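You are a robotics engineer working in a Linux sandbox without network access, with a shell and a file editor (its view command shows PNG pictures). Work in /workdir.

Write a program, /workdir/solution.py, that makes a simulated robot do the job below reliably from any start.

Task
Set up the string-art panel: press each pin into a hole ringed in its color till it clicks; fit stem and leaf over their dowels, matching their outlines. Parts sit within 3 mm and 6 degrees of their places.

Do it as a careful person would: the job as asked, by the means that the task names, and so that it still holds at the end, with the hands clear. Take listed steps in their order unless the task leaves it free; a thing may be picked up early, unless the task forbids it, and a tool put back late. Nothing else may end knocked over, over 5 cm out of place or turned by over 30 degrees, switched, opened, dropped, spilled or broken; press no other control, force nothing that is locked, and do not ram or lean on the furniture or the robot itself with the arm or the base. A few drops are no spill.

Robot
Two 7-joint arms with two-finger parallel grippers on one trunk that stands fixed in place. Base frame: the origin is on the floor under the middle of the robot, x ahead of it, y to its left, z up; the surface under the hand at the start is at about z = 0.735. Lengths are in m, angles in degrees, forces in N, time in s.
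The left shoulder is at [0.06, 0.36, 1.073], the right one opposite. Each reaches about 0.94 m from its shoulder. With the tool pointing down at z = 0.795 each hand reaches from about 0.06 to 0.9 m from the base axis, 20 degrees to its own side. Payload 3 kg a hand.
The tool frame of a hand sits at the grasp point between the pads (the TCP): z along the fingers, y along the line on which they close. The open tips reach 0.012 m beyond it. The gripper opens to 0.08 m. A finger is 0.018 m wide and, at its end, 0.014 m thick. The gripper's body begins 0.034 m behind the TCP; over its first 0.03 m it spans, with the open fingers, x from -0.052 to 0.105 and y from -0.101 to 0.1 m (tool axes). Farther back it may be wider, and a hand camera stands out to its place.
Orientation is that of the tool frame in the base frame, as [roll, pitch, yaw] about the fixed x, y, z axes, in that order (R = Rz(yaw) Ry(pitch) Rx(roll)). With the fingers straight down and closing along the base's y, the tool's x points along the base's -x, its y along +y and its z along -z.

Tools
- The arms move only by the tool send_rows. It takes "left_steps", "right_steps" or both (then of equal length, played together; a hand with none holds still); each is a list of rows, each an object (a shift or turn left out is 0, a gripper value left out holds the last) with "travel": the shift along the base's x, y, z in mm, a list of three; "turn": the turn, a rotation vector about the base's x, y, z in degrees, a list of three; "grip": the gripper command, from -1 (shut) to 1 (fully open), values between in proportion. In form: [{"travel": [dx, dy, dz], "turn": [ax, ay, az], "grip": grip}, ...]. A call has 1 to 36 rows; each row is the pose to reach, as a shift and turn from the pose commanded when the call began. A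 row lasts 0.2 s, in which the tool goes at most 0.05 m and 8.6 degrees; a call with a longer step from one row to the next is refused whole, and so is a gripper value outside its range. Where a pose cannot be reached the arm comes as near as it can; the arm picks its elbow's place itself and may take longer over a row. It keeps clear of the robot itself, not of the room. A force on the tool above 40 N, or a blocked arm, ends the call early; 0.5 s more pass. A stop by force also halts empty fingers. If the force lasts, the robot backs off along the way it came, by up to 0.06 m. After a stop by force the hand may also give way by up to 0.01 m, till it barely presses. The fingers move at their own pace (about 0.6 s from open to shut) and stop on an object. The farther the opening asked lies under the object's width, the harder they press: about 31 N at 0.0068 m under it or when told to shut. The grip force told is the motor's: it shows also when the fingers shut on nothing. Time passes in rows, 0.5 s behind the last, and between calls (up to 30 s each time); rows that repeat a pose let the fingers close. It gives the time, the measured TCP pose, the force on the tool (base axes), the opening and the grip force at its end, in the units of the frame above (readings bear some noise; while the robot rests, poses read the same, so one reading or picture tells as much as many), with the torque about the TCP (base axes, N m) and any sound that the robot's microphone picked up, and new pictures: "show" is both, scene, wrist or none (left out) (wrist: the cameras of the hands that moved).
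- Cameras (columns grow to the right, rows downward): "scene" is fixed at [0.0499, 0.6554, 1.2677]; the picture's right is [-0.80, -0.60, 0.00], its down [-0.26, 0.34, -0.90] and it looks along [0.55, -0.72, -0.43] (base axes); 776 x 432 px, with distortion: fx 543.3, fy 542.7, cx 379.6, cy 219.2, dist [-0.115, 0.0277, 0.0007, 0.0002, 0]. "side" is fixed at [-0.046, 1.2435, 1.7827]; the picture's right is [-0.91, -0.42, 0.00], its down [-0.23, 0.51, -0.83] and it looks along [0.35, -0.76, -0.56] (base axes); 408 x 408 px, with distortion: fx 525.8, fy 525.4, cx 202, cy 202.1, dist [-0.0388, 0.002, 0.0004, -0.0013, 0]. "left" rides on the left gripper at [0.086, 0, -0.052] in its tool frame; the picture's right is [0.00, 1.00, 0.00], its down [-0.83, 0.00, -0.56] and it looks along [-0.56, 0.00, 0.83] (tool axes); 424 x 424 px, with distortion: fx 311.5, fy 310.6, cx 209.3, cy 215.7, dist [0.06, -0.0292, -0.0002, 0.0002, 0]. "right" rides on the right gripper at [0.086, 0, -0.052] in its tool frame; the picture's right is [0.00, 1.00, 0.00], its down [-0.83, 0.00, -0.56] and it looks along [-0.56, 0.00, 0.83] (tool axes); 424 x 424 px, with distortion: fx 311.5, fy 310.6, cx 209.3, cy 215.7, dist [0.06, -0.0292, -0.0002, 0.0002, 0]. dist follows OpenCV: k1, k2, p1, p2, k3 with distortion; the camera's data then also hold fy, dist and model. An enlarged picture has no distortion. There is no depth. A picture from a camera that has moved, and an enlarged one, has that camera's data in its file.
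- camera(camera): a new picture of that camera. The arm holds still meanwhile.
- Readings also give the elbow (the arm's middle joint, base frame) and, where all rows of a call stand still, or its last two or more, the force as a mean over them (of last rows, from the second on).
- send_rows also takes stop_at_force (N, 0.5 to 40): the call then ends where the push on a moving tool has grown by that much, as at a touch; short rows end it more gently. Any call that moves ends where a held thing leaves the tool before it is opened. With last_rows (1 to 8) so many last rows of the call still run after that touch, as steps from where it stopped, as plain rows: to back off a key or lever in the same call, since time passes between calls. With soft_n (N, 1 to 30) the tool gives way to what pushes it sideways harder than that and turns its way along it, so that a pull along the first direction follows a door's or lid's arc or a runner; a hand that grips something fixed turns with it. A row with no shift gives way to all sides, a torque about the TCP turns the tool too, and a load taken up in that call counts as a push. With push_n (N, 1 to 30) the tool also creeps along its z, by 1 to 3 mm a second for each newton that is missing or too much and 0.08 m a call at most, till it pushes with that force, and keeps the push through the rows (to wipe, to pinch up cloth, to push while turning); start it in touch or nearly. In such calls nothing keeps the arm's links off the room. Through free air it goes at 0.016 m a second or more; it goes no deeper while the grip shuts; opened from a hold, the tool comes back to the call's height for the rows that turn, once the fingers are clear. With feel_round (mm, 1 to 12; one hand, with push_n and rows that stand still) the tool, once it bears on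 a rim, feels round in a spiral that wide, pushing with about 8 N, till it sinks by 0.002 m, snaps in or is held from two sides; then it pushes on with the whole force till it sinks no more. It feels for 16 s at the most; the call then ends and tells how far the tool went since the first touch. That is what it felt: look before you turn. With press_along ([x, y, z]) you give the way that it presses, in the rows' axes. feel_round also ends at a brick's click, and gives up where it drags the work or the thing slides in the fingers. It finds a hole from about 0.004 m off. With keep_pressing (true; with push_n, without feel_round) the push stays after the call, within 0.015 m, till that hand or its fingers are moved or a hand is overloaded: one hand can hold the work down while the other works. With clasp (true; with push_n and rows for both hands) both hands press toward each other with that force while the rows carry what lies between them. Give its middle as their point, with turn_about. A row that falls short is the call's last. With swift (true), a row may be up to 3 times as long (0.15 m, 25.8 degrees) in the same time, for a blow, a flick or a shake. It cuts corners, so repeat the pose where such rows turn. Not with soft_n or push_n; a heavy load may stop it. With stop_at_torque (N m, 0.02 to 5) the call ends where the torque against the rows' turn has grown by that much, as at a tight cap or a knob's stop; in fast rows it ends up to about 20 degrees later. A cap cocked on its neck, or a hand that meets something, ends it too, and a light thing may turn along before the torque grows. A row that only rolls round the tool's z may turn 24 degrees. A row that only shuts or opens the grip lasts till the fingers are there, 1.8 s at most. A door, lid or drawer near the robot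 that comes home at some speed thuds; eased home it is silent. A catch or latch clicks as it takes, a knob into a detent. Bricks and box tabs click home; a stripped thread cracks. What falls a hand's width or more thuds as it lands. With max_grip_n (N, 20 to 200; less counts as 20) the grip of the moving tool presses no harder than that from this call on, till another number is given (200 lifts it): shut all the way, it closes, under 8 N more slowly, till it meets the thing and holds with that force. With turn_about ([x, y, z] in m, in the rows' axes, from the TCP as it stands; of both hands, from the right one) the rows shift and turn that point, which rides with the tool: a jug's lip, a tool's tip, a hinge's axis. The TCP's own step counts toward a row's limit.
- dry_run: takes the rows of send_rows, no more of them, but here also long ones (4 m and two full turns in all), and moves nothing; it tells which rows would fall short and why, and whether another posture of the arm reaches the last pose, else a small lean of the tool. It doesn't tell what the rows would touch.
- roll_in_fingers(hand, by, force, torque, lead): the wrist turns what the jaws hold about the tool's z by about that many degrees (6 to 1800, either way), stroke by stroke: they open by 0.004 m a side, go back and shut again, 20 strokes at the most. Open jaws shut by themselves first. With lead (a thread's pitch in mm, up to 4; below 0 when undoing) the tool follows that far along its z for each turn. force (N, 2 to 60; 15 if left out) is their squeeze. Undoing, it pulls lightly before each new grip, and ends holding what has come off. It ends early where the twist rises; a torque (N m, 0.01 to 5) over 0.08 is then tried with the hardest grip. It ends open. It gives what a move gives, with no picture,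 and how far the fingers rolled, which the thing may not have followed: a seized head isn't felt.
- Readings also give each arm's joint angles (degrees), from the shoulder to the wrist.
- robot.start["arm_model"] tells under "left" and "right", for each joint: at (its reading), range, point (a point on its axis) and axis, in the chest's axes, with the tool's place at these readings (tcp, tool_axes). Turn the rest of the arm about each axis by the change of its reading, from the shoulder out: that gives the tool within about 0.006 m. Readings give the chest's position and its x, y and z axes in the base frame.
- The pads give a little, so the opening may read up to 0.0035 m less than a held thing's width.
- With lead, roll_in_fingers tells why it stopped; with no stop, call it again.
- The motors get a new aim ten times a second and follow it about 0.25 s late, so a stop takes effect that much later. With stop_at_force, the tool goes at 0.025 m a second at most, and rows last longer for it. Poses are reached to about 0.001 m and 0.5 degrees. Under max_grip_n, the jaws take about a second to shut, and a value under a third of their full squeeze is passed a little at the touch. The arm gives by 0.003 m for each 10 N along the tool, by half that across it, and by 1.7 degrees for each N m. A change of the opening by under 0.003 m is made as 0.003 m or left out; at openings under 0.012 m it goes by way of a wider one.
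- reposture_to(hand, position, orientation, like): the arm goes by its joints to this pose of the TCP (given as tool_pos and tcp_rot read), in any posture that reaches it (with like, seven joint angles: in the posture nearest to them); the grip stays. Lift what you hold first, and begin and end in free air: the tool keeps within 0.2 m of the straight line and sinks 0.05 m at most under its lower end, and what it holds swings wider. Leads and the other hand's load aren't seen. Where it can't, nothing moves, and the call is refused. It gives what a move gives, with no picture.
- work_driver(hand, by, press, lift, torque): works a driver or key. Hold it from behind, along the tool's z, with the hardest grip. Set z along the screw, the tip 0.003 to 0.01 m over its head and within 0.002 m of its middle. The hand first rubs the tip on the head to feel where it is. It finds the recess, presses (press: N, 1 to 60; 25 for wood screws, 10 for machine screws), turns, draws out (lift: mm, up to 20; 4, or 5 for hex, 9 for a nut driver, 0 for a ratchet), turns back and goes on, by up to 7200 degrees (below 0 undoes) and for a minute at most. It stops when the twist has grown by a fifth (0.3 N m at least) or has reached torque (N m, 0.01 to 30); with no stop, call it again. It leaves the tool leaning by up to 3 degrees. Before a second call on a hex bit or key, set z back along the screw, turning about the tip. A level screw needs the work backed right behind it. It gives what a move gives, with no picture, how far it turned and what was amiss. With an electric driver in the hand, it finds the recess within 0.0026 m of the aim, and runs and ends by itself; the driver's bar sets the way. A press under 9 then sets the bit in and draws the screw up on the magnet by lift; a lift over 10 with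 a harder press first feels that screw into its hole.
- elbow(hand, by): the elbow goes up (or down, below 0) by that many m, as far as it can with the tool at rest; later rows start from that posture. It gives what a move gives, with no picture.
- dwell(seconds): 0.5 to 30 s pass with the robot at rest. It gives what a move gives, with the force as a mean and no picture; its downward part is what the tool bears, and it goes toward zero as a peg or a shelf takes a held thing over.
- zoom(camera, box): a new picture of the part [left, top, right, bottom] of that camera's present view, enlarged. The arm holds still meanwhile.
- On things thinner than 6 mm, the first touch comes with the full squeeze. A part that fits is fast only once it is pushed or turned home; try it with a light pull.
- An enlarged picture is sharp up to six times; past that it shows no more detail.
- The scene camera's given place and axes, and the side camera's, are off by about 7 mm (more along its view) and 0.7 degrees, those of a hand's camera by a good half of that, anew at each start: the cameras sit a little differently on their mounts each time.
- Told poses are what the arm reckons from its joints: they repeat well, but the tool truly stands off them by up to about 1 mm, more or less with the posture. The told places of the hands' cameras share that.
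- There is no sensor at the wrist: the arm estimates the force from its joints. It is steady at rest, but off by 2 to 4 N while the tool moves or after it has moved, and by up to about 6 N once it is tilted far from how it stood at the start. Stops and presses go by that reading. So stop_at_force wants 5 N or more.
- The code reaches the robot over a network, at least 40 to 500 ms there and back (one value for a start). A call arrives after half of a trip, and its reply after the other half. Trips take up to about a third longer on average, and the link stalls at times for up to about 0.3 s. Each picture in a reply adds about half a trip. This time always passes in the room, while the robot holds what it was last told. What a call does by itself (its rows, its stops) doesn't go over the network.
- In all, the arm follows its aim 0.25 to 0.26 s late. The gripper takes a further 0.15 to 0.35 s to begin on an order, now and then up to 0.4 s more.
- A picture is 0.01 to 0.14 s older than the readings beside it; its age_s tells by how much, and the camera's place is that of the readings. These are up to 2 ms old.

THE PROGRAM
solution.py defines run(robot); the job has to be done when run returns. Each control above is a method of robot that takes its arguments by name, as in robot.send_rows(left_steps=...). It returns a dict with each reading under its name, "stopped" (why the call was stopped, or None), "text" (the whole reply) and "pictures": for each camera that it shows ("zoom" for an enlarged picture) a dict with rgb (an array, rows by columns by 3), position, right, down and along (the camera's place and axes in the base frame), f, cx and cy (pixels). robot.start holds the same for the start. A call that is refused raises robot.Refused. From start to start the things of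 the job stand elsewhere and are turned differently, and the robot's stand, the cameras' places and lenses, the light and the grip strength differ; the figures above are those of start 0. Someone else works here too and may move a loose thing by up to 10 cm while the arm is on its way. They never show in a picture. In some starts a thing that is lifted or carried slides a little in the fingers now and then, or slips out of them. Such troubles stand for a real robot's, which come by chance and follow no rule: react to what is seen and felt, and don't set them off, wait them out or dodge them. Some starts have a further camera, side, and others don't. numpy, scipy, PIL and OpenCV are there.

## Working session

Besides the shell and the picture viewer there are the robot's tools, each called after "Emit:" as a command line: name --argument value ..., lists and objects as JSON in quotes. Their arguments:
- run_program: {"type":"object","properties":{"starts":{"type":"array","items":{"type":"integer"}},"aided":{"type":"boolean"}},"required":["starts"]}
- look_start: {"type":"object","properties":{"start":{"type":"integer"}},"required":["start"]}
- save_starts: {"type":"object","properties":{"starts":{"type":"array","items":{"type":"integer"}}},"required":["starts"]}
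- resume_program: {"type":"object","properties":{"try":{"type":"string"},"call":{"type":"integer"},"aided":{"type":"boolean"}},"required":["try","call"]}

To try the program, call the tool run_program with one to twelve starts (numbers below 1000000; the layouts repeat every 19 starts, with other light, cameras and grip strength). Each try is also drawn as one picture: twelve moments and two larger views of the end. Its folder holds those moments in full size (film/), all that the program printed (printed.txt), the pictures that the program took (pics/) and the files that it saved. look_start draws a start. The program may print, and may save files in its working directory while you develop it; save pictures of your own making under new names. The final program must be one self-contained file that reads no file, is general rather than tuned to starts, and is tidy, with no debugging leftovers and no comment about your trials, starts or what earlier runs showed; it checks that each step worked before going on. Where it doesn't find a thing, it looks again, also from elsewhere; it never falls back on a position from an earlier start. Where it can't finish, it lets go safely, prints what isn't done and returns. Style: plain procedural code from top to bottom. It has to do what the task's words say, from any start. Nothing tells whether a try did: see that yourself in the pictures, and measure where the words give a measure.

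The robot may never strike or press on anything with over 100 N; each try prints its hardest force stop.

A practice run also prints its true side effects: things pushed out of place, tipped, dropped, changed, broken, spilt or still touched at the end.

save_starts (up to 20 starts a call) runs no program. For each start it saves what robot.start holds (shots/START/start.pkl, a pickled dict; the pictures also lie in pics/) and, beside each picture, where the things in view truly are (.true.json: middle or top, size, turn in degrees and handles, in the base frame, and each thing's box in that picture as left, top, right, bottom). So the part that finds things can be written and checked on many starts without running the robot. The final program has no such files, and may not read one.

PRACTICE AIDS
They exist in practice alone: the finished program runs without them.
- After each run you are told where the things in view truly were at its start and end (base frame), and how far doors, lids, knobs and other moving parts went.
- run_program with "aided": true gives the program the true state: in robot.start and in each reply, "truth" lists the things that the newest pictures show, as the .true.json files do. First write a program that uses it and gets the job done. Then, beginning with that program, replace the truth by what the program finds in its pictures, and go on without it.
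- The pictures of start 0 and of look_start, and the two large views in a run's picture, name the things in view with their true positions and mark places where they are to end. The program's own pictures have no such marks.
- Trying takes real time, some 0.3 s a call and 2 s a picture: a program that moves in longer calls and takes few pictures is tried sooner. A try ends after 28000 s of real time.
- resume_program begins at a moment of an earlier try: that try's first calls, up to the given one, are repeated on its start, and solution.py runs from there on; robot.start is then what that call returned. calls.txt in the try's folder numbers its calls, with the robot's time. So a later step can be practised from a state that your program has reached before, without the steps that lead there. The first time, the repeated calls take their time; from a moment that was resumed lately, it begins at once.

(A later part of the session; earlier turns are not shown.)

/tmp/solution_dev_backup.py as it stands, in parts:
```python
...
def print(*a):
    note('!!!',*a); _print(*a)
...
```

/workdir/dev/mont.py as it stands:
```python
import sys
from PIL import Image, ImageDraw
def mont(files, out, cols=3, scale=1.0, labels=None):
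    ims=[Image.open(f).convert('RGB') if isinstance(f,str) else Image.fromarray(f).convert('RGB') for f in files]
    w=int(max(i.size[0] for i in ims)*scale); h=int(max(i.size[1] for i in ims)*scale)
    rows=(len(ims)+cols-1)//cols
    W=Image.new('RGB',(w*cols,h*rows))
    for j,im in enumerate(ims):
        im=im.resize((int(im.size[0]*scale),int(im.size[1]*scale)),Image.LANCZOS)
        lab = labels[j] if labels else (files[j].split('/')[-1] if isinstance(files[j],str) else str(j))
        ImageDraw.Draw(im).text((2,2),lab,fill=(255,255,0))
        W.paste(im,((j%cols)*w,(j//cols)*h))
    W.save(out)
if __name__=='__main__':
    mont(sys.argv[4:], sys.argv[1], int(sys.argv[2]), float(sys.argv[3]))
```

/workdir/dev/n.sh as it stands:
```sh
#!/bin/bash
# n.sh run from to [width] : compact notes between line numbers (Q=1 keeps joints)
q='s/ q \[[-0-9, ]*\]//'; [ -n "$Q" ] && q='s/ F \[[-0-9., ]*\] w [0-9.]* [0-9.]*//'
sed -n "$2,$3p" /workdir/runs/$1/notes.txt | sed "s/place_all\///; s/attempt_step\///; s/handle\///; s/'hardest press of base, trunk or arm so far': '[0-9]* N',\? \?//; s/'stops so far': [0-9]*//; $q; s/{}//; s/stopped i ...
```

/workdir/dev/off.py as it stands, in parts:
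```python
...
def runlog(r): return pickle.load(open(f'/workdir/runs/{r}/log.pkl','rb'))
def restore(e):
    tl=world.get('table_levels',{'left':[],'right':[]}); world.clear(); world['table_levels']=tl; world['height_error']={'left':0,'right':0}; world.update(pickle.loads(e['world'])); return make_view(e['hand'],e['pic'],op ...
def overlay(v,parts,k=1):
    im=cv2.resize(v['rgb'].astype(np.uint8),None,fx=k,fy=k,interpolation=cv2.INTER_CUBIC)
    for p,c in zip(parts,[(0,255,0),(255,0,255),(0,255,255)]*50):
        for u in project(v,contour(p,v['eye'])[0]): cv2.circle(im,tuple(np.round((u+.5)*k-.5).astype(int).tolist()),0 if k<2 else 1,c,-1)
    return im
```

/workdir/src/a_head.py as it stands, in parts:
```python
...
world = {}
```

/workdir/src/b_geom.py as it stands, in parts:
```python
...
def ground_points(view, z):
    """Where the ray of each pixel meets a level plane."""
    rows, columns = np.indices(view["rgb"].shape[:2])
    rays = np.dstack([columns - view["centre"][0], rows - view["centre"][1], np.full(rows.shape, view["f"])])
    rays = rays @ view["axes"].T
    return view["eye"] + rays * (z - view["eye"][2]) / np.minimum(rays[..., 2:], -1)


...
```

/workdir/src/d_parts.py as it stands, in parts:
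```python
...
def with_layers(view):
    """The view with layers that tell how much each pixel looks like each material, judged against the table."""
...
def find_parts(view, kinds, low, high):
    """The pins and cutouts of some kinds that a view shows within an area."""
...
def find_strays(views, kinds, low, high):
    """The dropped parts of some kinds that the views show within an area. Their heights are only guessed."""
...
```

View /workdir/runs/017_start29/film.png

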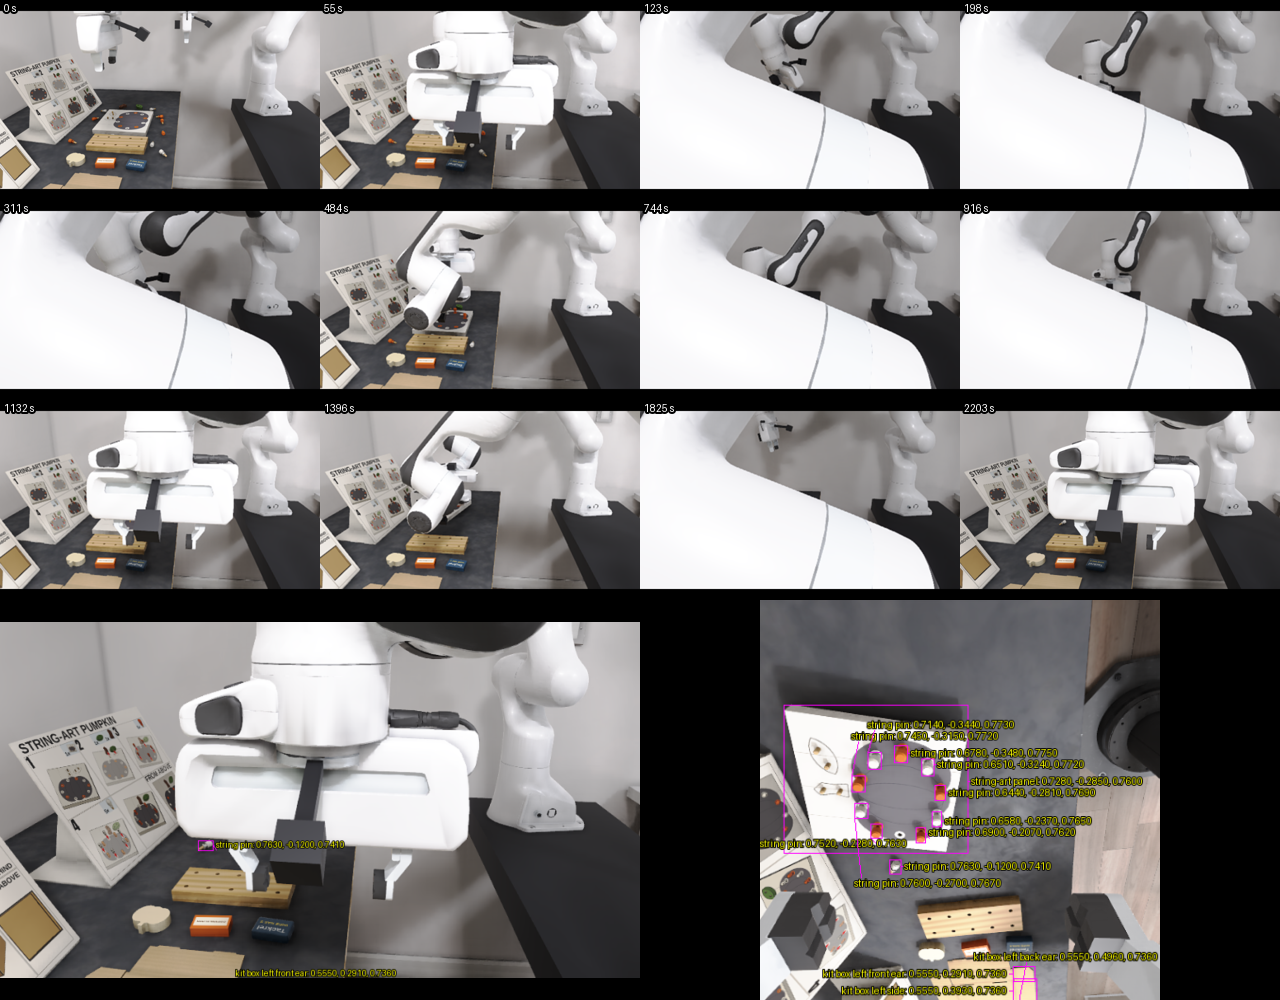

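```bash
cd /workdir; dev/n.sh 017_start29 705 890 190 | grep -v "^ *fit" | head -130
```

```text
593 1037.9 regrasp R 12 [0.6428 -0.1233 0.9315] [90.0 -4.4 -0.0] F [1.2 -0.3 1.5] w 0.0239 0.0 
594 1039.3 regrasp/grip R 2 [0.6424 -0.1234 0.9307] [90.0 -4.4 -0.0] F [0.7 0.4 1.0] w 0.0132 31.7 
595 1040.7 regrasp/grip L 2 [0.642 -0.1195 0.9023] [-90.0 -89.8 -0.0] F [2.9 -1.9 -0.4] w 0.0237 0.1 
596 1044.1 regrasp L 14 [0.4593 0.3991 0.9812] [-89.9 -90.0 -0.0] F [3.2 -0.6 -0.9] w 0.0237 0.1 
597 1045.2 ins/travel R 7 [0.643 -0.1006 0.8902] [74.6 -2.7 0.3] F [1.0 -0.3 0.8] w 0.0 24.9 {'row 3 (right hand): the held thing left the tool
!!! Setback: the white part has slipped out of the fingers
598 1047.7 inspect/hover/travel R 7 [0.6815 -0.0512 0.8992] [60.1 23.9 0.2] F [0.7 1.3 0.7] w 0.0 25.1 
599 inspect/look_for/look zoom right [127 80 285 238]
600 inspect/look_for/look zoom right [9 0 403 394]
!!! Setback: no white part lies near [ 0.65 -0.1 ]
601 1052.7 search_again/survey/grip R 2 [0.6814 -0.051 0.8993] [60.2 24.0 -0.0] F [0.7 1.2 0.6] w 0.0799 0.1 
602 1055.9 search_again/survey/travel R 13 [0.4598 -0.3302 1.03] [-0.2 34.2 -0.0] F [-1.8 1.7 0.3] w 0.0799 0.1 
603 search_again/survey/look zoom right [0 0 424 424]
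604 1058.3 search_again/survey/travel R 8 [0.6603 -0.3298 1.0296] [0.0 15.2 0.0] F [0.0 0.6 -1.3] w 0.0799 0.2 
605 search_again/survey/look zoom right [0 0 424 424]
606 1060.5 search_again/survey/travel R 7 [0.6597 -0.155 1.0301] [0.0 15.1 0.0] F [-1.2 -0.1 0.7] w 0.0799 0.1 
607 search_again/survey/look zoom right [0 0 424 424]
608 1062.8 search_again/survey/travel R 8 [0.4598 -0.1552 1.0294] [-0.2 34.0 -0.1] F [0.3 1.2 -0.7] w 0.0799 0.0 
609 search_again/survey/look zoom right [0 0 424 424]
610 1066.8 search_again/survey/make_way/park/travel R 16 [0.6 -0.3997 1.0598] [79.9 0.2 -0.1] F [-0.3 0.7 -0.1] w 0.0799 0.1 
611 1068.3 search_again/survey/make_way/park/tuck_elbow reposture_to right None [24.0 -0.4 -28.1 120.6 -0.5 59.9 -83.7]
612 1069.9 search_again/survey/grip L 2 [0.4592 0.3998 0.981] [-89.8 -90.0 0.0] F [0.9 -1.2 0.3] w 0.0797 0.1 
613 1073.1 search_again/survey/travel L 13 [0.4591 0.4001 0.9817] [-89.8 0.3 -0.0] F [0.5 -0.2 0.5] w 0.0797 0.0 
614 1077.1 search_again/survey/travel L 17 [0.4592 0.1953 1.0316] [-0.1 33.9 -0.0] F [-0.1 3.9 -0.3] w 0.0797 0.0 
615 search_again/survey/look zoom left [0 0 424 424]
616 1079.5 search_again/survey/travel L 8 [0.6598 0.1947 1.0306] [-0.2 15.1 -0.2] F [0.7 -0.5 0.1] w 0.0797 0.0 
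617 search_again/survey/look zoom left [0 0 424 424]
618 1081.6 search_again/survey/travel L 7 [0.6591 0.0198 1.0307] [-0.2 15.0 -0.2] F [-0.2 1.4 -0.1] w 0.0797 0.0 
619 search_again/survey/look zoom left [0 0 424 424]
620 1084.0 search_again/survey/travel L 8 [0.4594 0.0201 1.0312] [0.1 34.1 -0.3] F [1.3 1.9 0.7] w 0.0797 0.0 
621 search_again/survey/look zoom left [0 0 424 424]
622 1110.0 inspect/hover/make_way/park/travel L 17 [0.4596 0.4007 0.9813] [-90.1 0.1 -0.2] F [0.3 -0.1 0.2] w 0.0797 0.1 
623 1113.2 inspect/hover/travel R 13 [0.7281 -0.083 0.9084] [100.0 24.1 -0.2] F [-0.2 1.9 0.1] w 0.0799 0.0 
624 inspect/look_for/look zoom right [125 79 283 237]
625 inspect/look_for/look zoom right [7 0 401 394]
626 1118.4 inspect/hover/travel R 4 [0.7583 -0.1438 0.9232] [79.9 24.1 -0.1] F [0.2 1.2 0.8] w 0.0799 0.1 
627 inspect/look_for/look zoom right [126 80 284 238]
628 inspect/look_for/look zoom right [8 0 402 394]
629 1123.5 inspect/hover/travel R 3 [0.7329 -0.0897 0.92] [80.0 24.1 -0.0] F [0.0 1.8 -0.1] w 0.0799 0.1 
630 inspect/look_for/look zoom right [127 81 283 237]
631 inspect/look_for/look zoom right [8 0 402 394]
!!! Setback: no white part lies near [ 0.72 -0.15]
632 1128.7 search_again/survey/grip R 2 [0.7331 -0.0898 0.9195] [80.0 24.1 -0.1] F [0.3 1.5 0.2] w 0.0799 0.1 
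633 1132.1 search_again/survey/travel R 14 [0.4596 -0.3299 1.0501] [-0.0 33.9 0.1] F [0.0 0.5 -1.5] w 0.0799 0.0 
634 search_again/survey/look zoom right [0 0 424 424]
635 1134.5 search_again/survey/travel R 8 [0.6599 -0.3301 1.0491] [0.1 15.2 0.1] F [-0.7 0.8 0.0] w 0.0799 0.1 
636 search_again/survey/look zoom right [0 0 424 424]
637 1136.8 search_again/survey/travel R 7 [0.6602 -0.1551 1.05] [0.1 15.1 0.1] F [0.0 1.5 1.4] w 0.0799 0.0 
638 search_again/survey/look zoom right [0 0 424 424]
639 1139.2 search_again/survey/travel R 8 [0.4598 -0.1549 1.0501] [0.3 33.8 0.1] F [-0.5 1.2 -0.7] w 0.0799 0.2 
640 search_again/survey/look zoom right [0 0 424 424]
641 1143.1 search_again/survey/make_way/park/travel R 16 [0.6002 -0.4 1.0601] [79.8 -0.1 -0.0] F [-0.6 0.4 1.6] w 0.0799 0.0 
642 1145.0 search_again/survey/make_way/park/tuck_elbow reposture_to right None [35.8 -0.5 -39.9 120.7 -0.3 59.7 -83.7]
643 1146.0 search_again/survey/grip L 2 [0.4593 0.4003 0.9814] [-90.0 0.2 -0.2] F [-0.2 0.7 0.6] w 0.0797 0.1 
644 1150.0 search_again/survey/travel L 17 [0.4595 0.1949 1.051] [-0.2 33.9 -0.1] F [2.7 1.7 -0.5] w 0.0797 0.0 
645 search_again/survey/look zoom left [0 0 424 424]
646 1152.3 search_again/survey/travel L 8 [0.6596 0.1949 1.051] [-0.2 15.2 0.1] F [0.9 1.2 0.8] w 0.0797 0.1 
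647 search_again/survey/look zoom left [0 0 424 424]
648 1154.5 search_again/survey/travel L 7 [0.6587 0.0198 1.051] [-0.1 15.1 -0.2] F [0.8 1.7 0.4] w 0.0797 0.0 
649 search_again/survey/look zoom left [0 0 424 424]
650 1156.9 search_again/survey/travel L 8 [0.4592 0.0204 1.0514] [0.1 34.0 -0.2] F [1.8 1.5 -0.2] w 0.0797 0.1 
651 search_again/survey/look zoom left [0 0 424 424]
652 1184.1 inspect/hover/make_way/park/travel L 17 [0.4589 0.4003 0.9806] [-90.1 0.2 -0.0] F [-0.2 -0.6 -1.4] w 0.0797 0.0 
653 1187.3 inspect/hover/travel R 13 [0.7286 -0.0836 0.9201] [99.8 23.8 0.2] F [0.1 0.3 0.2] w 0.0799 0.0 
654 inspect/look_for/look zoom right [127 79 285 237]
655 inspect/look_for/look zoom right [8 0 404 396]
656 1193.2 inspect/hover/travel R 4 [0.7583 -0.1449 0.9215] [80.1 23.8 -0.0] F [0.1 0.3 -0.2] w 0.0799 0.1 
657 inspect/look_for/look zoom right [126 80 284 238]
658 inspect/look_for/look zoom right [7 0 403 396]
659 1198.8 inspect/hover/travel R 4 [0.7298 -0.0866 0.9221] [80.2 23.9 0.1] F [0.9 1.0 0.9] w 0.0799 0.0 
660 inspect/look_for/look zoom right [127 80 285 238]
661 inspect/look_for/look zoom right [8 0 404 396]
662 1204.3 inspect/measure_height/hover/travel R 3 [0.6953 -0.1127 0.9039] [80.2 23.8 0.1] F [0.5 0.5 0.1] w 0.0799 0.0 
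663 inspect/measure_height/look zoom right [36 56 180 200]
664 1208.1 pick/grip R 2 [0.6952 -0.1124 0.9032] [80.2 23.8 0.1] F [0.8 0.3 -0.3] w 0.0258 0.1 
665 1210.5 pick/travel R 9 [0.7474 -0.2022 0.8248] [116.4 0.0 -0.0] F [0.9 1.2 -0.3] w 0.0258 0.2 
666 1211.9 pick/travel R 4 [0.7468 -0.2016 0.7958] [116.4 0.0 -0.0] F [0.8 0.0 0.7] w 0.0258 0.1 
667 pick/look zoom right [110 173 288 351]
668 1214.1 pick R 2 [0.7473 -0.2016 0.7664] [116.4 0.0 -0.0] F [1.0 0.4 1.7] w 0.0258 0.2 
669 1215.5 pick/grip R 2 [0.7473 -0.2016 0.7662] [116.4 0.0 -0.0] F [1.2 0.5 1.6] w 0.0057 32.0 
670 1217.4 pick/rise R 6 [0.7477 -0.2015 0.8252] [116.4 0.0 -0.0] F [0.6 0.4 -2.6] w 0.0056 32.2 
671 1219.8 put_down/travel R 9 [0.7715 -0.3626 0.8249] [116.3 44.9 -0.1] F [1.0 0.5 -2.6] w 0.0055 32.2 
672 1221.2 put_down/travel R 4 [0.7705 -0.3622 0.79] [116.3 44.9 -0.2] F [-0.1 0.1 -2.4] w 0.0055 32.0 
673 1222.4 put_down R 3 [0.7711 -0.3624 0.7871] [116.2 44.6 -0.2] F [0.0 -0.4 -1.2] w 0.0055 32.1 {"row 1 (right hand): force
674 1223.8 put_down/grip R 2 [0.7711 -0.3623 0.7872] [116.2 44.8 0.2] F [0.0 0.2 1.9] w 0.0235 0.0 
675 1225.0 put_down/rise R 3 [0.7709 -0.3617 0.8243] [116.3 44.7 0.3] F [0.6 0.5 0.9] w 0.0235 0.1 
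676 1227.5 inspect/hover/travel R 9 [0.7923 -0.3075 0.8996] [79.9 24.2 0.4] F [0.8 1.2 -0.5] w 0.0235 0.1 
677 inspect/look_for/look zoom right [129 81 285 237]
678 inspect/look_for/look zoom right [10 0 404 394]
!!! Setback: no white part lies near [ 0.78 -0.36]
679 1233.3 inspect/hover/travel R 7 [0.7479 -0.1434 0.9193] [80.0 24.3 0.4] F [-0.5 0.2 0.5] w 0.0235 0.0 
680 inspect/look_for/look zoom right [127 80 285 238]
```

```bash
cd /workdir; cat dev/show.py; cat dev/t21.py; cat dev/off.py; ls runs/017_start29/pics | head -5
```

```text
# show.py run pattern|n,n,n [cols scale max]
from off import *
L=runlog(sys.argv[1]); pat=sys.argv[2]
E=[e for e in L if (str(e['n']) in pat.split(',') if pat[0].isdigit() else pat in e['who'])]
cols,scale,mx=(int(sys.argv[3]),float(sys.argv[4]),int(sys.argv[5])) if len(sys.argv)>3 else (4,1,8)
ims=[]
for e in E[:mx]:
    v=restore(e); f=e.get('fits',[])
    if f and np.linalg.norm(f[0][2]['at'])<0.2: v=in_tool(v)
    ims.append(overlay(v,[x[2] for x in sorted(f,key=lambda x:-x[2]['match'])[:1]]))
mont(ims,'/tmp/a.png',cols,scale,[str(e['n']) for e in E])
# stray detector over whole surveys: true and false candidates
from off import *
for s in map(int,sys.argv[1:]):
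    L=setup(s); world['nearest']=world['panel'][0]-0.2; T=truth(L); vs=[with_layers(v) for v in SV(L)]; t0=time.time()
    P=find_strays(vs,['white','orange','stem','leaf'],np.array([world['panel'][0]-0.24,-0.42]),np.array([world['panel'][0]+0.24,0.3]))
    good={};bad=[]
    for p in P:
        name='string pin' if p['kind'] in PIN_COLOURS else p['kind']+' cutout'
        d,t=min(((np.linalg.norm(middle(p)[:2]-t['centre'][:2]),tuple(t['centre'])) for t in T if t['name']==name))
        if d<0.012: good[t]=max(good.get(t,(0,)),(p['belief'],p['kind'][0]+'^'*int(is_upright(p))))
        else: bad.append((p['belief'],'%s%s %.2f(s%.2f) d%.0f'%(p['kind'][0],'^'*int(is_upright(p)),p['belief'],p['score'],d*1000)))
    print(s,'%.0fs'%(time.time()-t0),len(good),' '.join('%s%.2f'%(k,b) for b,k in sorted(good.values())[:5]),'| BAD',[b[1] for b in sorted(bad)[::-1][:5]])
# offline harness: loads src parts into one namespace + survey logs
import glob, pickle, time, os, sys
for _f in sorted(glob.glob('/workdir/src/*.py')): exec(compile(open(_f).read(), _f, 'exec'))
from mont import mont
np.set_printoptions(precision=4, suppress=True, linewidth=200)
def load(p): return {e['name']:e for e in pickle.load(open(p,'rb'))}
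def survey_log(s): return load(f'/workdir/runs/00{4 if s<10 else 5}_start{s}/log.pkl')
def truth(L):
    d={}
    for e in L.values():
        for t in e['reply'].get('truth',[]): d[(t['name'],tuple(t['centre']))]=t
    return list(d.values())
def reset(L):
    world.clear(); world.update(table_levels={'left':[],'right':[]},height_error={'left':0,'right':0}, table=0.735, mount_error={h:np.zeros(6) for h in ('left','right')}, mount={})
    for h in ('left','right'):
        e=L[f'cal_{h}_0']; t=np.array(e['read'][h+'_tool_pos']); R=turn('xyz',e['read'][h+'_tcp_rot'])
        v=make_view(h,e['pic'],0.08); world['mount'][h]=(R.T@(v['eye']-t), R.T@v['axes'])
def V(L,name):
    h=name.split('_')[1]; return make_view(h,L[name]['pic'],L[name]['read'][h+'_width'])
def SV(L,suffix=('',)): return [V(L,f'sv_{h}_{k}{x}') for h in ('left','right') for k in range(4) for x in suffix]
def setup(s):
    L=survey_log(s); reset(L); c=pickle.load(open(f'/workdir/dev/cal{s}.pkl','rb'))
    world['mount_error']=c['err']; world['panel']=c['pose']; return L
def runlog(r): return pickle.load(open(f'/workdir/runs/{r}/log.pkl','rb'))
def restore(e):
    tl=world.get('table_levels',{'left':[],'right':[]}); world.clear(); world['table_levels']=tl; world['height_error']={'left':0,'right':0}; world.update(pickle.loads(e['world'])); return make_view(e['hand'],e['pic'],opening(e['hand']))
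def overlay(v,parts,k=1):
    im=cv2.resize(v['rgb'].astype(np.uint8),None,fx=k,fy=k,interpolation=cv2.INTER_CUBIC)
    for p,c in zip(parts,[(0,255,0),(255,0,255),(0,255,255)]*50):
        for u in project(v,contour(p,v['eye'])[0]): cv2.circle(im,tuple(np.round((u+.5)*k-.5).astype(int).tolist()),0 if k<2 else 1,c,-1)
    return im
000_left.json
000_left.png
000_right.json
000_right.png
000_scene.json
```

```bash
cd /workdir/dev; python3 show.py 017_start29 599,600,605,607,625,628,630,663 4 1 8; dev=1; cd ..; dev/n.sh 017_start29 710 780 190 | grep  "^ *fit\|zoom"
```

```text
599 inspect/look_for/look zoom right [127 80 285 238]
600 inspect/look_for/look zoom right [9 0 403 394]
   fit white [602.4 22.4 769.5] ax [0.001 -0.0 -1.0] d [2.4 2.0 0.0] m 0.16 s 0.26
   fit white [615.0 40.8 769.5] ax [-0.0 -0.0 -1.0] d [0.0 0.4 0.0] m 0.14 s 0.30
   fit white [629.9 2.5 769.5] ax [0.0 -0.0 -1.0] d [0.9 -0.9 -0.0] m 0.11 s 0.31
   fit white [550.1 -14.2 752.3] ax [0.071 0.995 -0.07] d [0.1 -0.6 -0.7] m 0.25 s 0.25
   fit white [581.7 -16.0 752.8] ax [-0.947 0.282 -0.156] d [0.7 -1.4 -0.2] m 0.49 s 0.34
   fit white [645.6 -16.5 754.1] ax [-0.904 0.354 -0.241] d [0.6 -0.9 1.1] m 0.46 s 0.26
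   fit white [733.3 -173.2 756.4] ax [0.215 -0.074 0.974] d [1.3 1.4 3.4] m 0.68 s 0.30
   fit white [748.0 -134.3 754.5] ax [-0.96 -0.242 -0.141] d [1.0 0.3 1.5] m 0.62 s 0.25
603 search_again/survey/look zoom right [0 0 424 424]
605 search_again/survey/look zoom right [0 0 424 424]
607 search_again/survey/look zoom right [0 0 424 424]
609 search_again/survey/look zoom right [0 0 424 424]
615 search_again/survey/look zoom left [0 0 424 424]
617 search_again/survey/look zoom left [0 0 424 424]
619 search_again/survey/look zoom left [0 0 424 424]
621 search_again/survey/look zoom left [0 0 424 424]
624 inspect/look_for/look zoom right [125 79 283 237]
625 inspect/look_for/look zoom right [7 0 401 394]
   fit white [720.6 12.3 769.5] ax [0.001 0.0 -1.0] d [-0.1 2.2 0.0] m 0.27 s 0.29
   fit white [741.1 5.1 769.5] ax [0.003 -0.001 -1.0] d [3.4 -5.1 -0.0] m 0.44 s 0.28
   fit white [646.7 -142.5 753.2] ax [-0.23 0.958 -0.17] d [-0.0 -0.6 0.2] m 0.46 s 0.27
   fit white [679.1 -94.4 754.5] ax [-0.562 0.825 -0.056] d [-0.7 -0.5 1.5] m 0.46 s 0.29
   fit white [700.4 -19.3 754.3] ax [-0.931 0.318 -0.178] d [-0.3 -1.4 1.3] m 0.44 s 0.35
   fit white [749.2 -198.6 756.2] ax [-0.056 -0.159 0.986] d [1.4 -0.8 3.2] m 0.87 s 0.34
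   fit white [745.1 -19.2 753.0] ax [-0.909 0.359 -0.212] d [3.4 -1.3 -0.0] m 0.46 s 0.34
627 inspect/look_for/look zoom right [126 80 284 238]
   fit white [733.0 -184.3 755.5] ax [-0.086 0.289 0.953] d [-2.6 -2.0 2.5] m 0.60 s 0.30
628 inspect/look_for/look zoom right [8 0 402 394]
   fit white [647.0 -140.3 752.6] ax [-0.262 0.94 -0.219] d [-0.5 -0.1 -0.4] m 0.75 s 0.36
   fit white [628.2 -106.4 751.5] ax [0.814 -0.566 -0.131] d [0.6 -0.2 -1.5] m 0.58 s 0.29
   fit white [664.9 -219.0 752.9] ax [-0.933 -0.336 -0.126] d [0.3 -0.8 -0.1] m 0.53 s 0.26
   fit white [679.1 -94.8 754.8] ax [-0.128 0.982 -0.137] d [-0.5 1.5 1.8] m 0.73 s 0.29
   fit white [749.4 -201.3 753.6] ax [0.082 0.299 0.951] d [1.8 -1.1 0.6] m 0.75 s 0.27
   fit white [722.4 -144.9 752.5] ax [0.057 -0.162 0.985] d [-0.2 0.3 -0.5] m 0.90 s 0.42
630 inspect/look_for/look zoom right [127 81 283 237]
   fit white [732.2 -183.4 752.4] ax [0.588 -0.795 -0.151] d [-0.8 1.1 -0.6] m 0.39 s 0.33
   fit white [744.8 -142.1 752.1] ax [-0.003 -0.012 1.0] d [-0.1 0.5 -0.9] m 0.50 s 0.33
631 inspect/look_for/look zoom right [8 0 402 394]
   fit white [709.7 2.8 769.5] ax [0.0 -0.001 -1.0] d [0.7 -0.6 -0.0] m 0.13 s 0.33
   fit white [619.6 -62.4 753.2] ax [-0.954 -0.073 -0.289] d [-0.4 0.2 0.2] m 0.45 s 0.28
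   fit white [678.7 -94.0 753.9] ax [0.013 -0.021 1.0] d [-0.3 -0.5 0.9] m 0.71 s 0.29
   fit white [685.0 -18.9 752.9] ax [-0.922 0.35 -0.166] d [-1.0 -1.4 -0.1] m 0.45 s 0.32
   fit white [748.9 -198.9 754.2] ax [-0.084 -0.21 0.974] d [0.9 -1.4 1.2] m 0.84 s 0.31
   fit white [749.0 -135.2 752.9] ax [0.06 -0.043 0.997] d [0.0 1.4 -0.1] m 0.76 s 0.28
   fit white [744.5 -19.7 753.5] ax [-0.895 0.384 -0.228] d [3.6 -1.2 0.5] m 0.54 s 0.32
634 search_again/survey/look zoom right [0 0 424 424]
```

View /tmp/a.png

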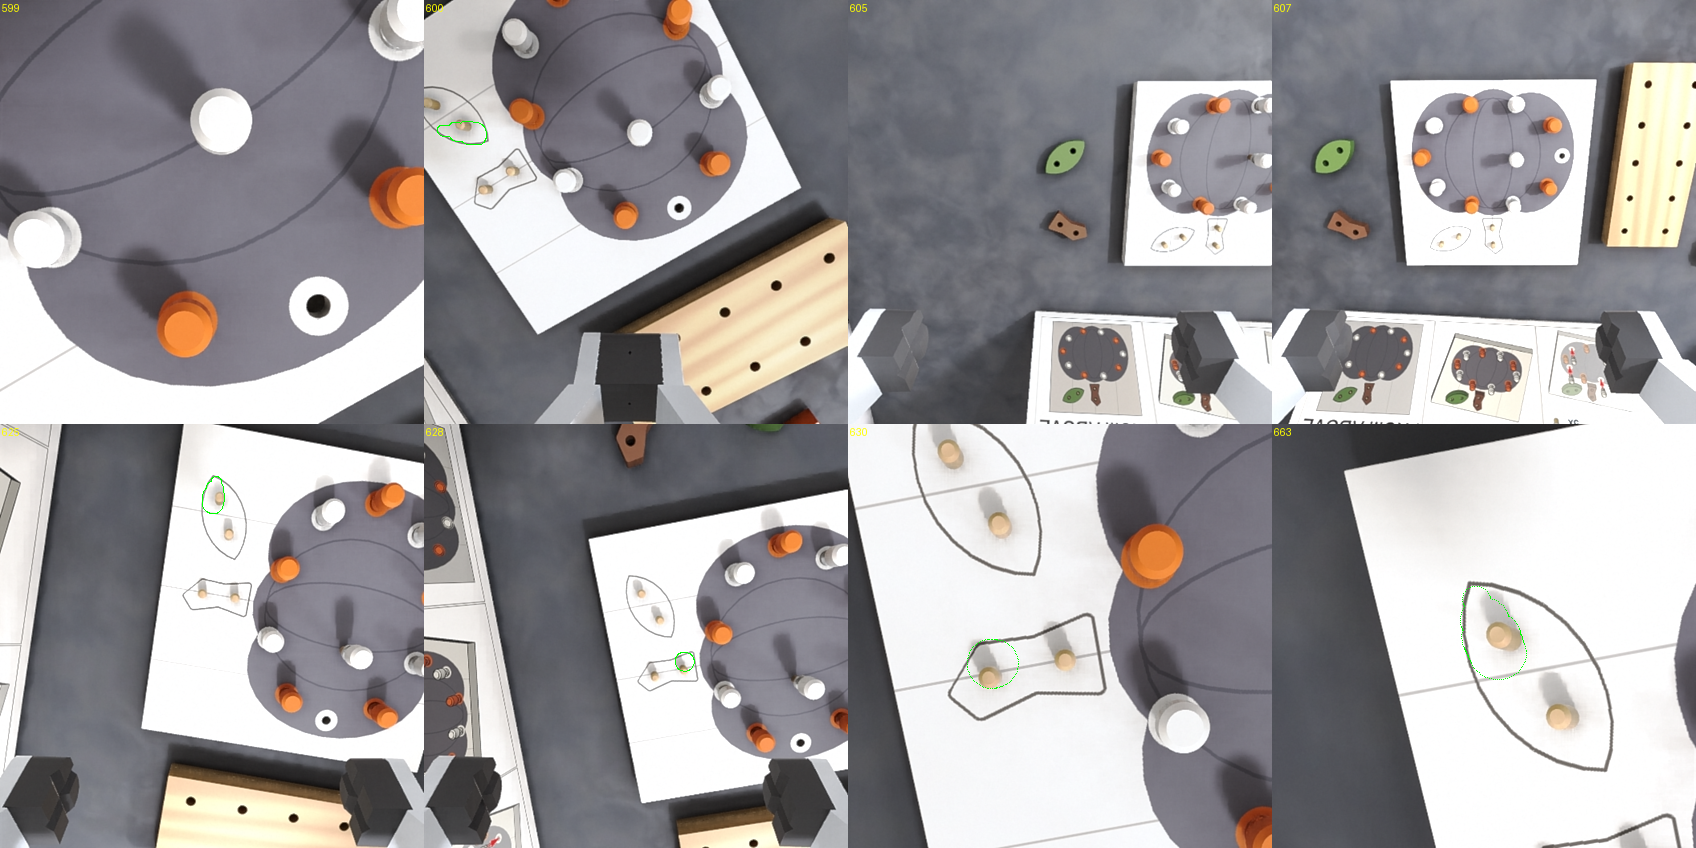

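```bash
cd /workdir/dev; ls ../runs | tr '\n' ' '; cat > t23.py <<'E'
from off import *
for r in sys.argv[1:]:
    L=runlog(r)
    for e in L:
        if 'measure_height' in e['who'] and e.get('fits'):
            p=max((f[2] for f in e['fits']),key=lambda p:p['match'])
            print(r,e['n'],p['kind'],(p['at']*1000).round(0),p['axes'][:,2].round(2),'m %.2f s %.2f b %.2f'%(p['match'],p['score'],p['belief']))
E
python3 t23.py 014_start20 014_start29 017_start29 014_start19 014_start26 017_start30 017_start31 017_start33
```

```text
002_start0 003_start0 004_start0 004_start1 004_start2 004_start3 004_start4 004_start5 004_start6 004_start7 004_start8 004_start9 005_start10 005_start11 005_start12 005_start13 005_start14 005_start15 005_start16 005_start17 005_start18 006_start0 007_start0 008_start13 008_start5 009_start13 010_start13 011_start19 011_start20 011_start26 011_start29 012_start29 013_start20 014_start19 014_start20 014_start26 014_start29 015_start26 016_start26 017_start29 017_start30 017_start31 017_start33 014_start20 516 orange [503. -30. 761.] [-0.1   0.99  0.01] m 0.88 s 0.56 b 0.70
014_start20 598 leaf [ 542. -272.  747.] [ 0.02 -0.02  1.  ] m 0.91 s 0.78 b 0.88
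014_start20 642 leaf [ 478. -236.  747.] [ 0.01 -0.    1.  ] m 0.97 s 0.74 b 0.86
014_start20 682 leaf [ 483. -232.  747.] [0.01 0.   1.  ] m 0.99 s 0.75 b 0.86
014_start20 726 leaf [ 483. -233.  747.] [ 0. -0.  1.] m 0.99 s 0.74 b 0.86
014_start29 770 stem [ 729. -314.  746.] [0.01 0.   1.  ] m 0.92 s 0.59 b 0.76
017_start29 135 orange [519. -79. 743.] [ 0.11 -0.99 -0.01] m 0.95 s 0.29 b 0.52
017_start29 663 white [ 750. -200.  748.] [-0.2  -0.3   0.93] m 0.74 s 0.40 b 0.57
017_start29 686 white [ 721. -205.  756.] [-0.17 -0.1   0.98] m 0.77 s 0.39 b 0.62
017_start29 696 white [ 721. -205.  757.] [-0.13 -0.16  0.98] m 0.76 s 0.52 b 0.72
017_start29 707 white [ 722. -205.  756.] [ 0.1  -0.17  0.98] m 0.73 s 0.49 b 0.70
017_start29 717 white [ 722. -205.  756.] [-0.14 -0.14  0.98] m 0.78 s 0.51 b 0.67
017_start29 728 white [ 724. -205.  757.] [ 0.05 -0.18  0.98] m 0.73 s 0.49 b 0.70
017_start29 738 white [ 725. -205.  755.] [-0.17 -0.09  0.98] m 0.84 s 0.45 b 0.63
017_start29 810 white [ 704. -202.  764.] [-0.43 -0.9   0.05] m 0.82 s 0.48 b 0.63
017_start29 821 white [ 704. -202.  764.] [-0.42 -0.91  0.03] m 0.82 s 0.52 b 0.63
017_start29 832 white [ 704. -202.  764.] [-0.43 -0.9   0.05] m 0.80 s 0.52 b 0.61
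017_start29 843 white [ 704. -202.  764.] [-0.42 -0.91  0.03] m 0.81 s 0.53 b 0.62
017_start29 875 white [ 704. -202.  764.] [-0.44 -0.9   0.06] m 0.69 s 0.53 b 0.65
017_start29 885 white [ 704. -201.  764.] [-0.44 -0.9   0.07] m 0.64 s 0.43 b 0.55
017_start29 895 white [ 705. -202.  764.] [-0.44 -0.9   0.06] m 0.82 s 0.44 b 0.59
017_start29 905 white [ 705. -201.  764.] [-0.44 -0.9   0.06] m 0.69 s 0.46 b 0.61
014_start19 455 stem [ 518. -284.  747.] [0.   0.03 1.  ] m 0.94 s 0.66 b 0.81
014_start19 527 leaf [ 457. -247.  746.] [-0.    0.01  1.  ] m 0.95 s 0.84 b 0.92
014_start19 568 leaf [ 463. -243.  747.] [-0.01  0.01  1.  ] m 0.98 s 0.85 b 0.92
014_start19 612 leaf [ 461. -241.  747.] [-0.01  0.02  1.  ] m 0.93 s 0.82 b 0.91
014_start19 657 leaf [ 461. -240.  747.] [-0.01  0.02  1.  ] m 0.88 s 0.85 b 0.92
014_start26 292 orange [302. 148. 743.] [-0.97 -0.2  -0.15] m 0.95 s 0.34 b 0.53
014_start26 553 stem [ 502. -315.  747.] [ 0.01 -0.01  1.  ] m 0.99 s 0.82 b 0.90
014_start26 582 leaf [ 376. -302.  746.] [-0.   -0.02  1.  ] m 0.99 s 0.88 b 0.94
014_start26 627 leaf [ 461. -247.  747.] [-0.  0.  1.] m 1.00 s 0.78 b 0.88
017_start30 566 stem [ 710. -323.  746.] [-0. -0.  1.] m 0.99 s 0.77 b 0.88
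017_start30 597 leaf [ 775. -319.  748.] [-0.01  0.01  1.  ] m 1.00 s 0.81 b 0.90
017_start33 333 orange [818.  29. 742.] [ 0.81 -0.57 -0.13] m 0.96 s 0.30 b 0.54
017_start33 418 orange [ 629. -240.  742.] [ 0.38 -0.92  0.01] m 0.89 s 0.37 b 0.59
017_start33 563 stem [ 759. -276.  746.] [0.01 0.02 1.  ] m 0.94 s 0.60 b 0.77
017_start33 594 leaf [ 799. -373.  747.] [0.   0.01 1.  ] m 1.00 s 0.84 b 0.92
```

```bash
cd /workdir/dev; cat > t24.py <<'E'
# t24.py run n,n kind : layers of look_for views
from off import *
ims=[]
for a in sys.argv[1:]:
    r,n,kind=a.split(':')
    e=[e for e in runlog(r) if e['n']==int(n)][0]
    v=with_layers(restore(e)); c=ground_points(v,world['table']+0.007)[212,212]
    P=find_parts(v,[kind],c-0.06,c+0.06)+find_strays([v],[kind],c-0.06,c+0.06)
    for p in P: print(a,p['stray'],(p['at']*1000).round(0),p['axes'][:,2].round(2),'m %.2f s %.2f b %.2f'%(p['match'],p['score'],p['belief']))
    ims+=[overlay(v,P)]+[np.dstack([v[k]*255]*3).astype(np.uint8) for k in (kind,'wood','table')]
mont(ims,'/tmp/a.png',4,0.8)
E
grep -n "^33[0-3] \|^41[4-8] " ../runs/017_start33/notes.txt | cut -c1-100; grep -n "^13[0-5] " ../runs/017_start29/notes.txt | cut -c1-100;  grep -n "^2\(8[89]\|9[012]\) " ../runs/014_start26/notes.txt | cut -c1-100
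```

```text
381:330 625.8 place_all/attempt_step/handle/inspect/hover/travel L 17 [0.7729, 0.0047, 0.8982] [-159
382:331 place_all/attempt_step/handle/inspect/look_for/look zoom left [131, 75, 289, 233]
386:332 628.4 place_all/attempt_step/handle/inspect/measure_height/hover/travel L 4 [0.7329, -0.054,
387:333 place_all/attempt_step/handle/inspect/measure_height/look zoom left [75, 0, 225, 150]
508:414 785.2 place_all/attempt_step/handle/inspect/hover/travel R 22 [0.6876, -0.2123, 0.8996] [39.
509:415 place_all/attempt_step/handle/inspect/look_for/look zoom right [132, 79, 290, 237]
512:416 787.8 place_all/attempt_step/handle/inspect/measure_height/hover/travel R 4 [0.6127, -0.2383
513:417 789.2 place_all/attempt_step/handle/inspect/measure_height/hover/tuck_elbow reposture_to rig
514:418 place_all/attempt_step/handle/inspect/measure_height/look zoom right [116, 183, 252, 319]
144:130 222.0 place_all/attempt_step/handle/inspect/hover/travel R 12 [0.5934, -0.039, 0.8993] [40.1
145:131 place_all/attempt_step/handle/inspect/look_for/look zoom right [126, 81, 284, 239]
147:132 223.5 place_all/attempt_step/handle/inspect/hover/travel R 3 [0.5647, -0.0519, 0.8994] [40.2
148:133 place_all/attempt_step/handle/inspect/look_for/look zoom right [128, 81, 284, 237]
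152:134 225.8 place_all/attempt_step/handle/inspect/measure_height/hover/travel R 4 [0.4949, -0.0596
153:135 place_all/attempt_step/handle/inspect/measure_height/look zoom right [84, 172, 220, 308]
326:288 536.0 place_all/attempt_step/press_pin/rise R 3 [0.4957, -0.0648, 0.8252] [50.3, -0.3, 0.1] 
327:289 540.4 place_all/attempt_step/handle/inspect/hover/travel R 12 [0.3345, 0.1836, 0.8985] [40.1
328:290 place_all/attempt_step/handle/inspect/look_for/look zoom right [134, 72, 292, 230]
332:291 543.5 place_all/attempt_step/handle/inspect/measure_height/hover/travel R 4 [0.3498, 0.1138,
333:292 place_all/attempt_step/handle/inspect/measure_height/look zoom right [230, 129, 370, 269]
```

```bash
cd /workdir/dev; python3 t24.py 017_start33:331:orange 017_start33:415:orange 017_start29:133:orange 014_start26:290:orange
```

```text
017_start33:331:orange False [821.  27. 743.] [ 0.81 -0.56 -0.16] m 0.42 s 0.34 b 0.25
017_start33:331:orange True [813. -17. 744.] [ 0.39 -0.91 -0.14] m 0.93 s 0.29 b 0.50
017_start33:331:orange True [818.  29. 743.] [ 0.81 -0.56 -0.15] m 0.98 s 0.28 b 0.52
017_start33:415:orange False [ 629. -243.  743.] [ 0.43 -0.89 -0.16] m 0.35 s 0.43 b 0.23
017_start33:415:orange True [ 629. -239.  743.] [ 0.38 -0.92 -0.04] m 0.98 s 0.36 b 0.59
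017_start29:133:orange False [520. -84. 742.] [ 0.11 -0.98 -0.15] m 0.70 s 0.31 b 0.39
017_start29:133:orange True [519. -79. 743.] [ 0.11 -0.99 -0.02] m 0.96 s 0.30 b 0.53
014_start26:290:orange False [303. 141. 743.] [-0.99  0.09 -0.14] m 0.53 s 0.45 b 0.35
014_start26:290:orange True [303. 141. 742.] [-0.98 -0.06 -0.18] m 0.86 s 0.27 b 0.45
014_start26:290:orange True [301. 148. 750.] [-0.08  0.08  0.99] m 0.50 s 0.37 b 0.30
```

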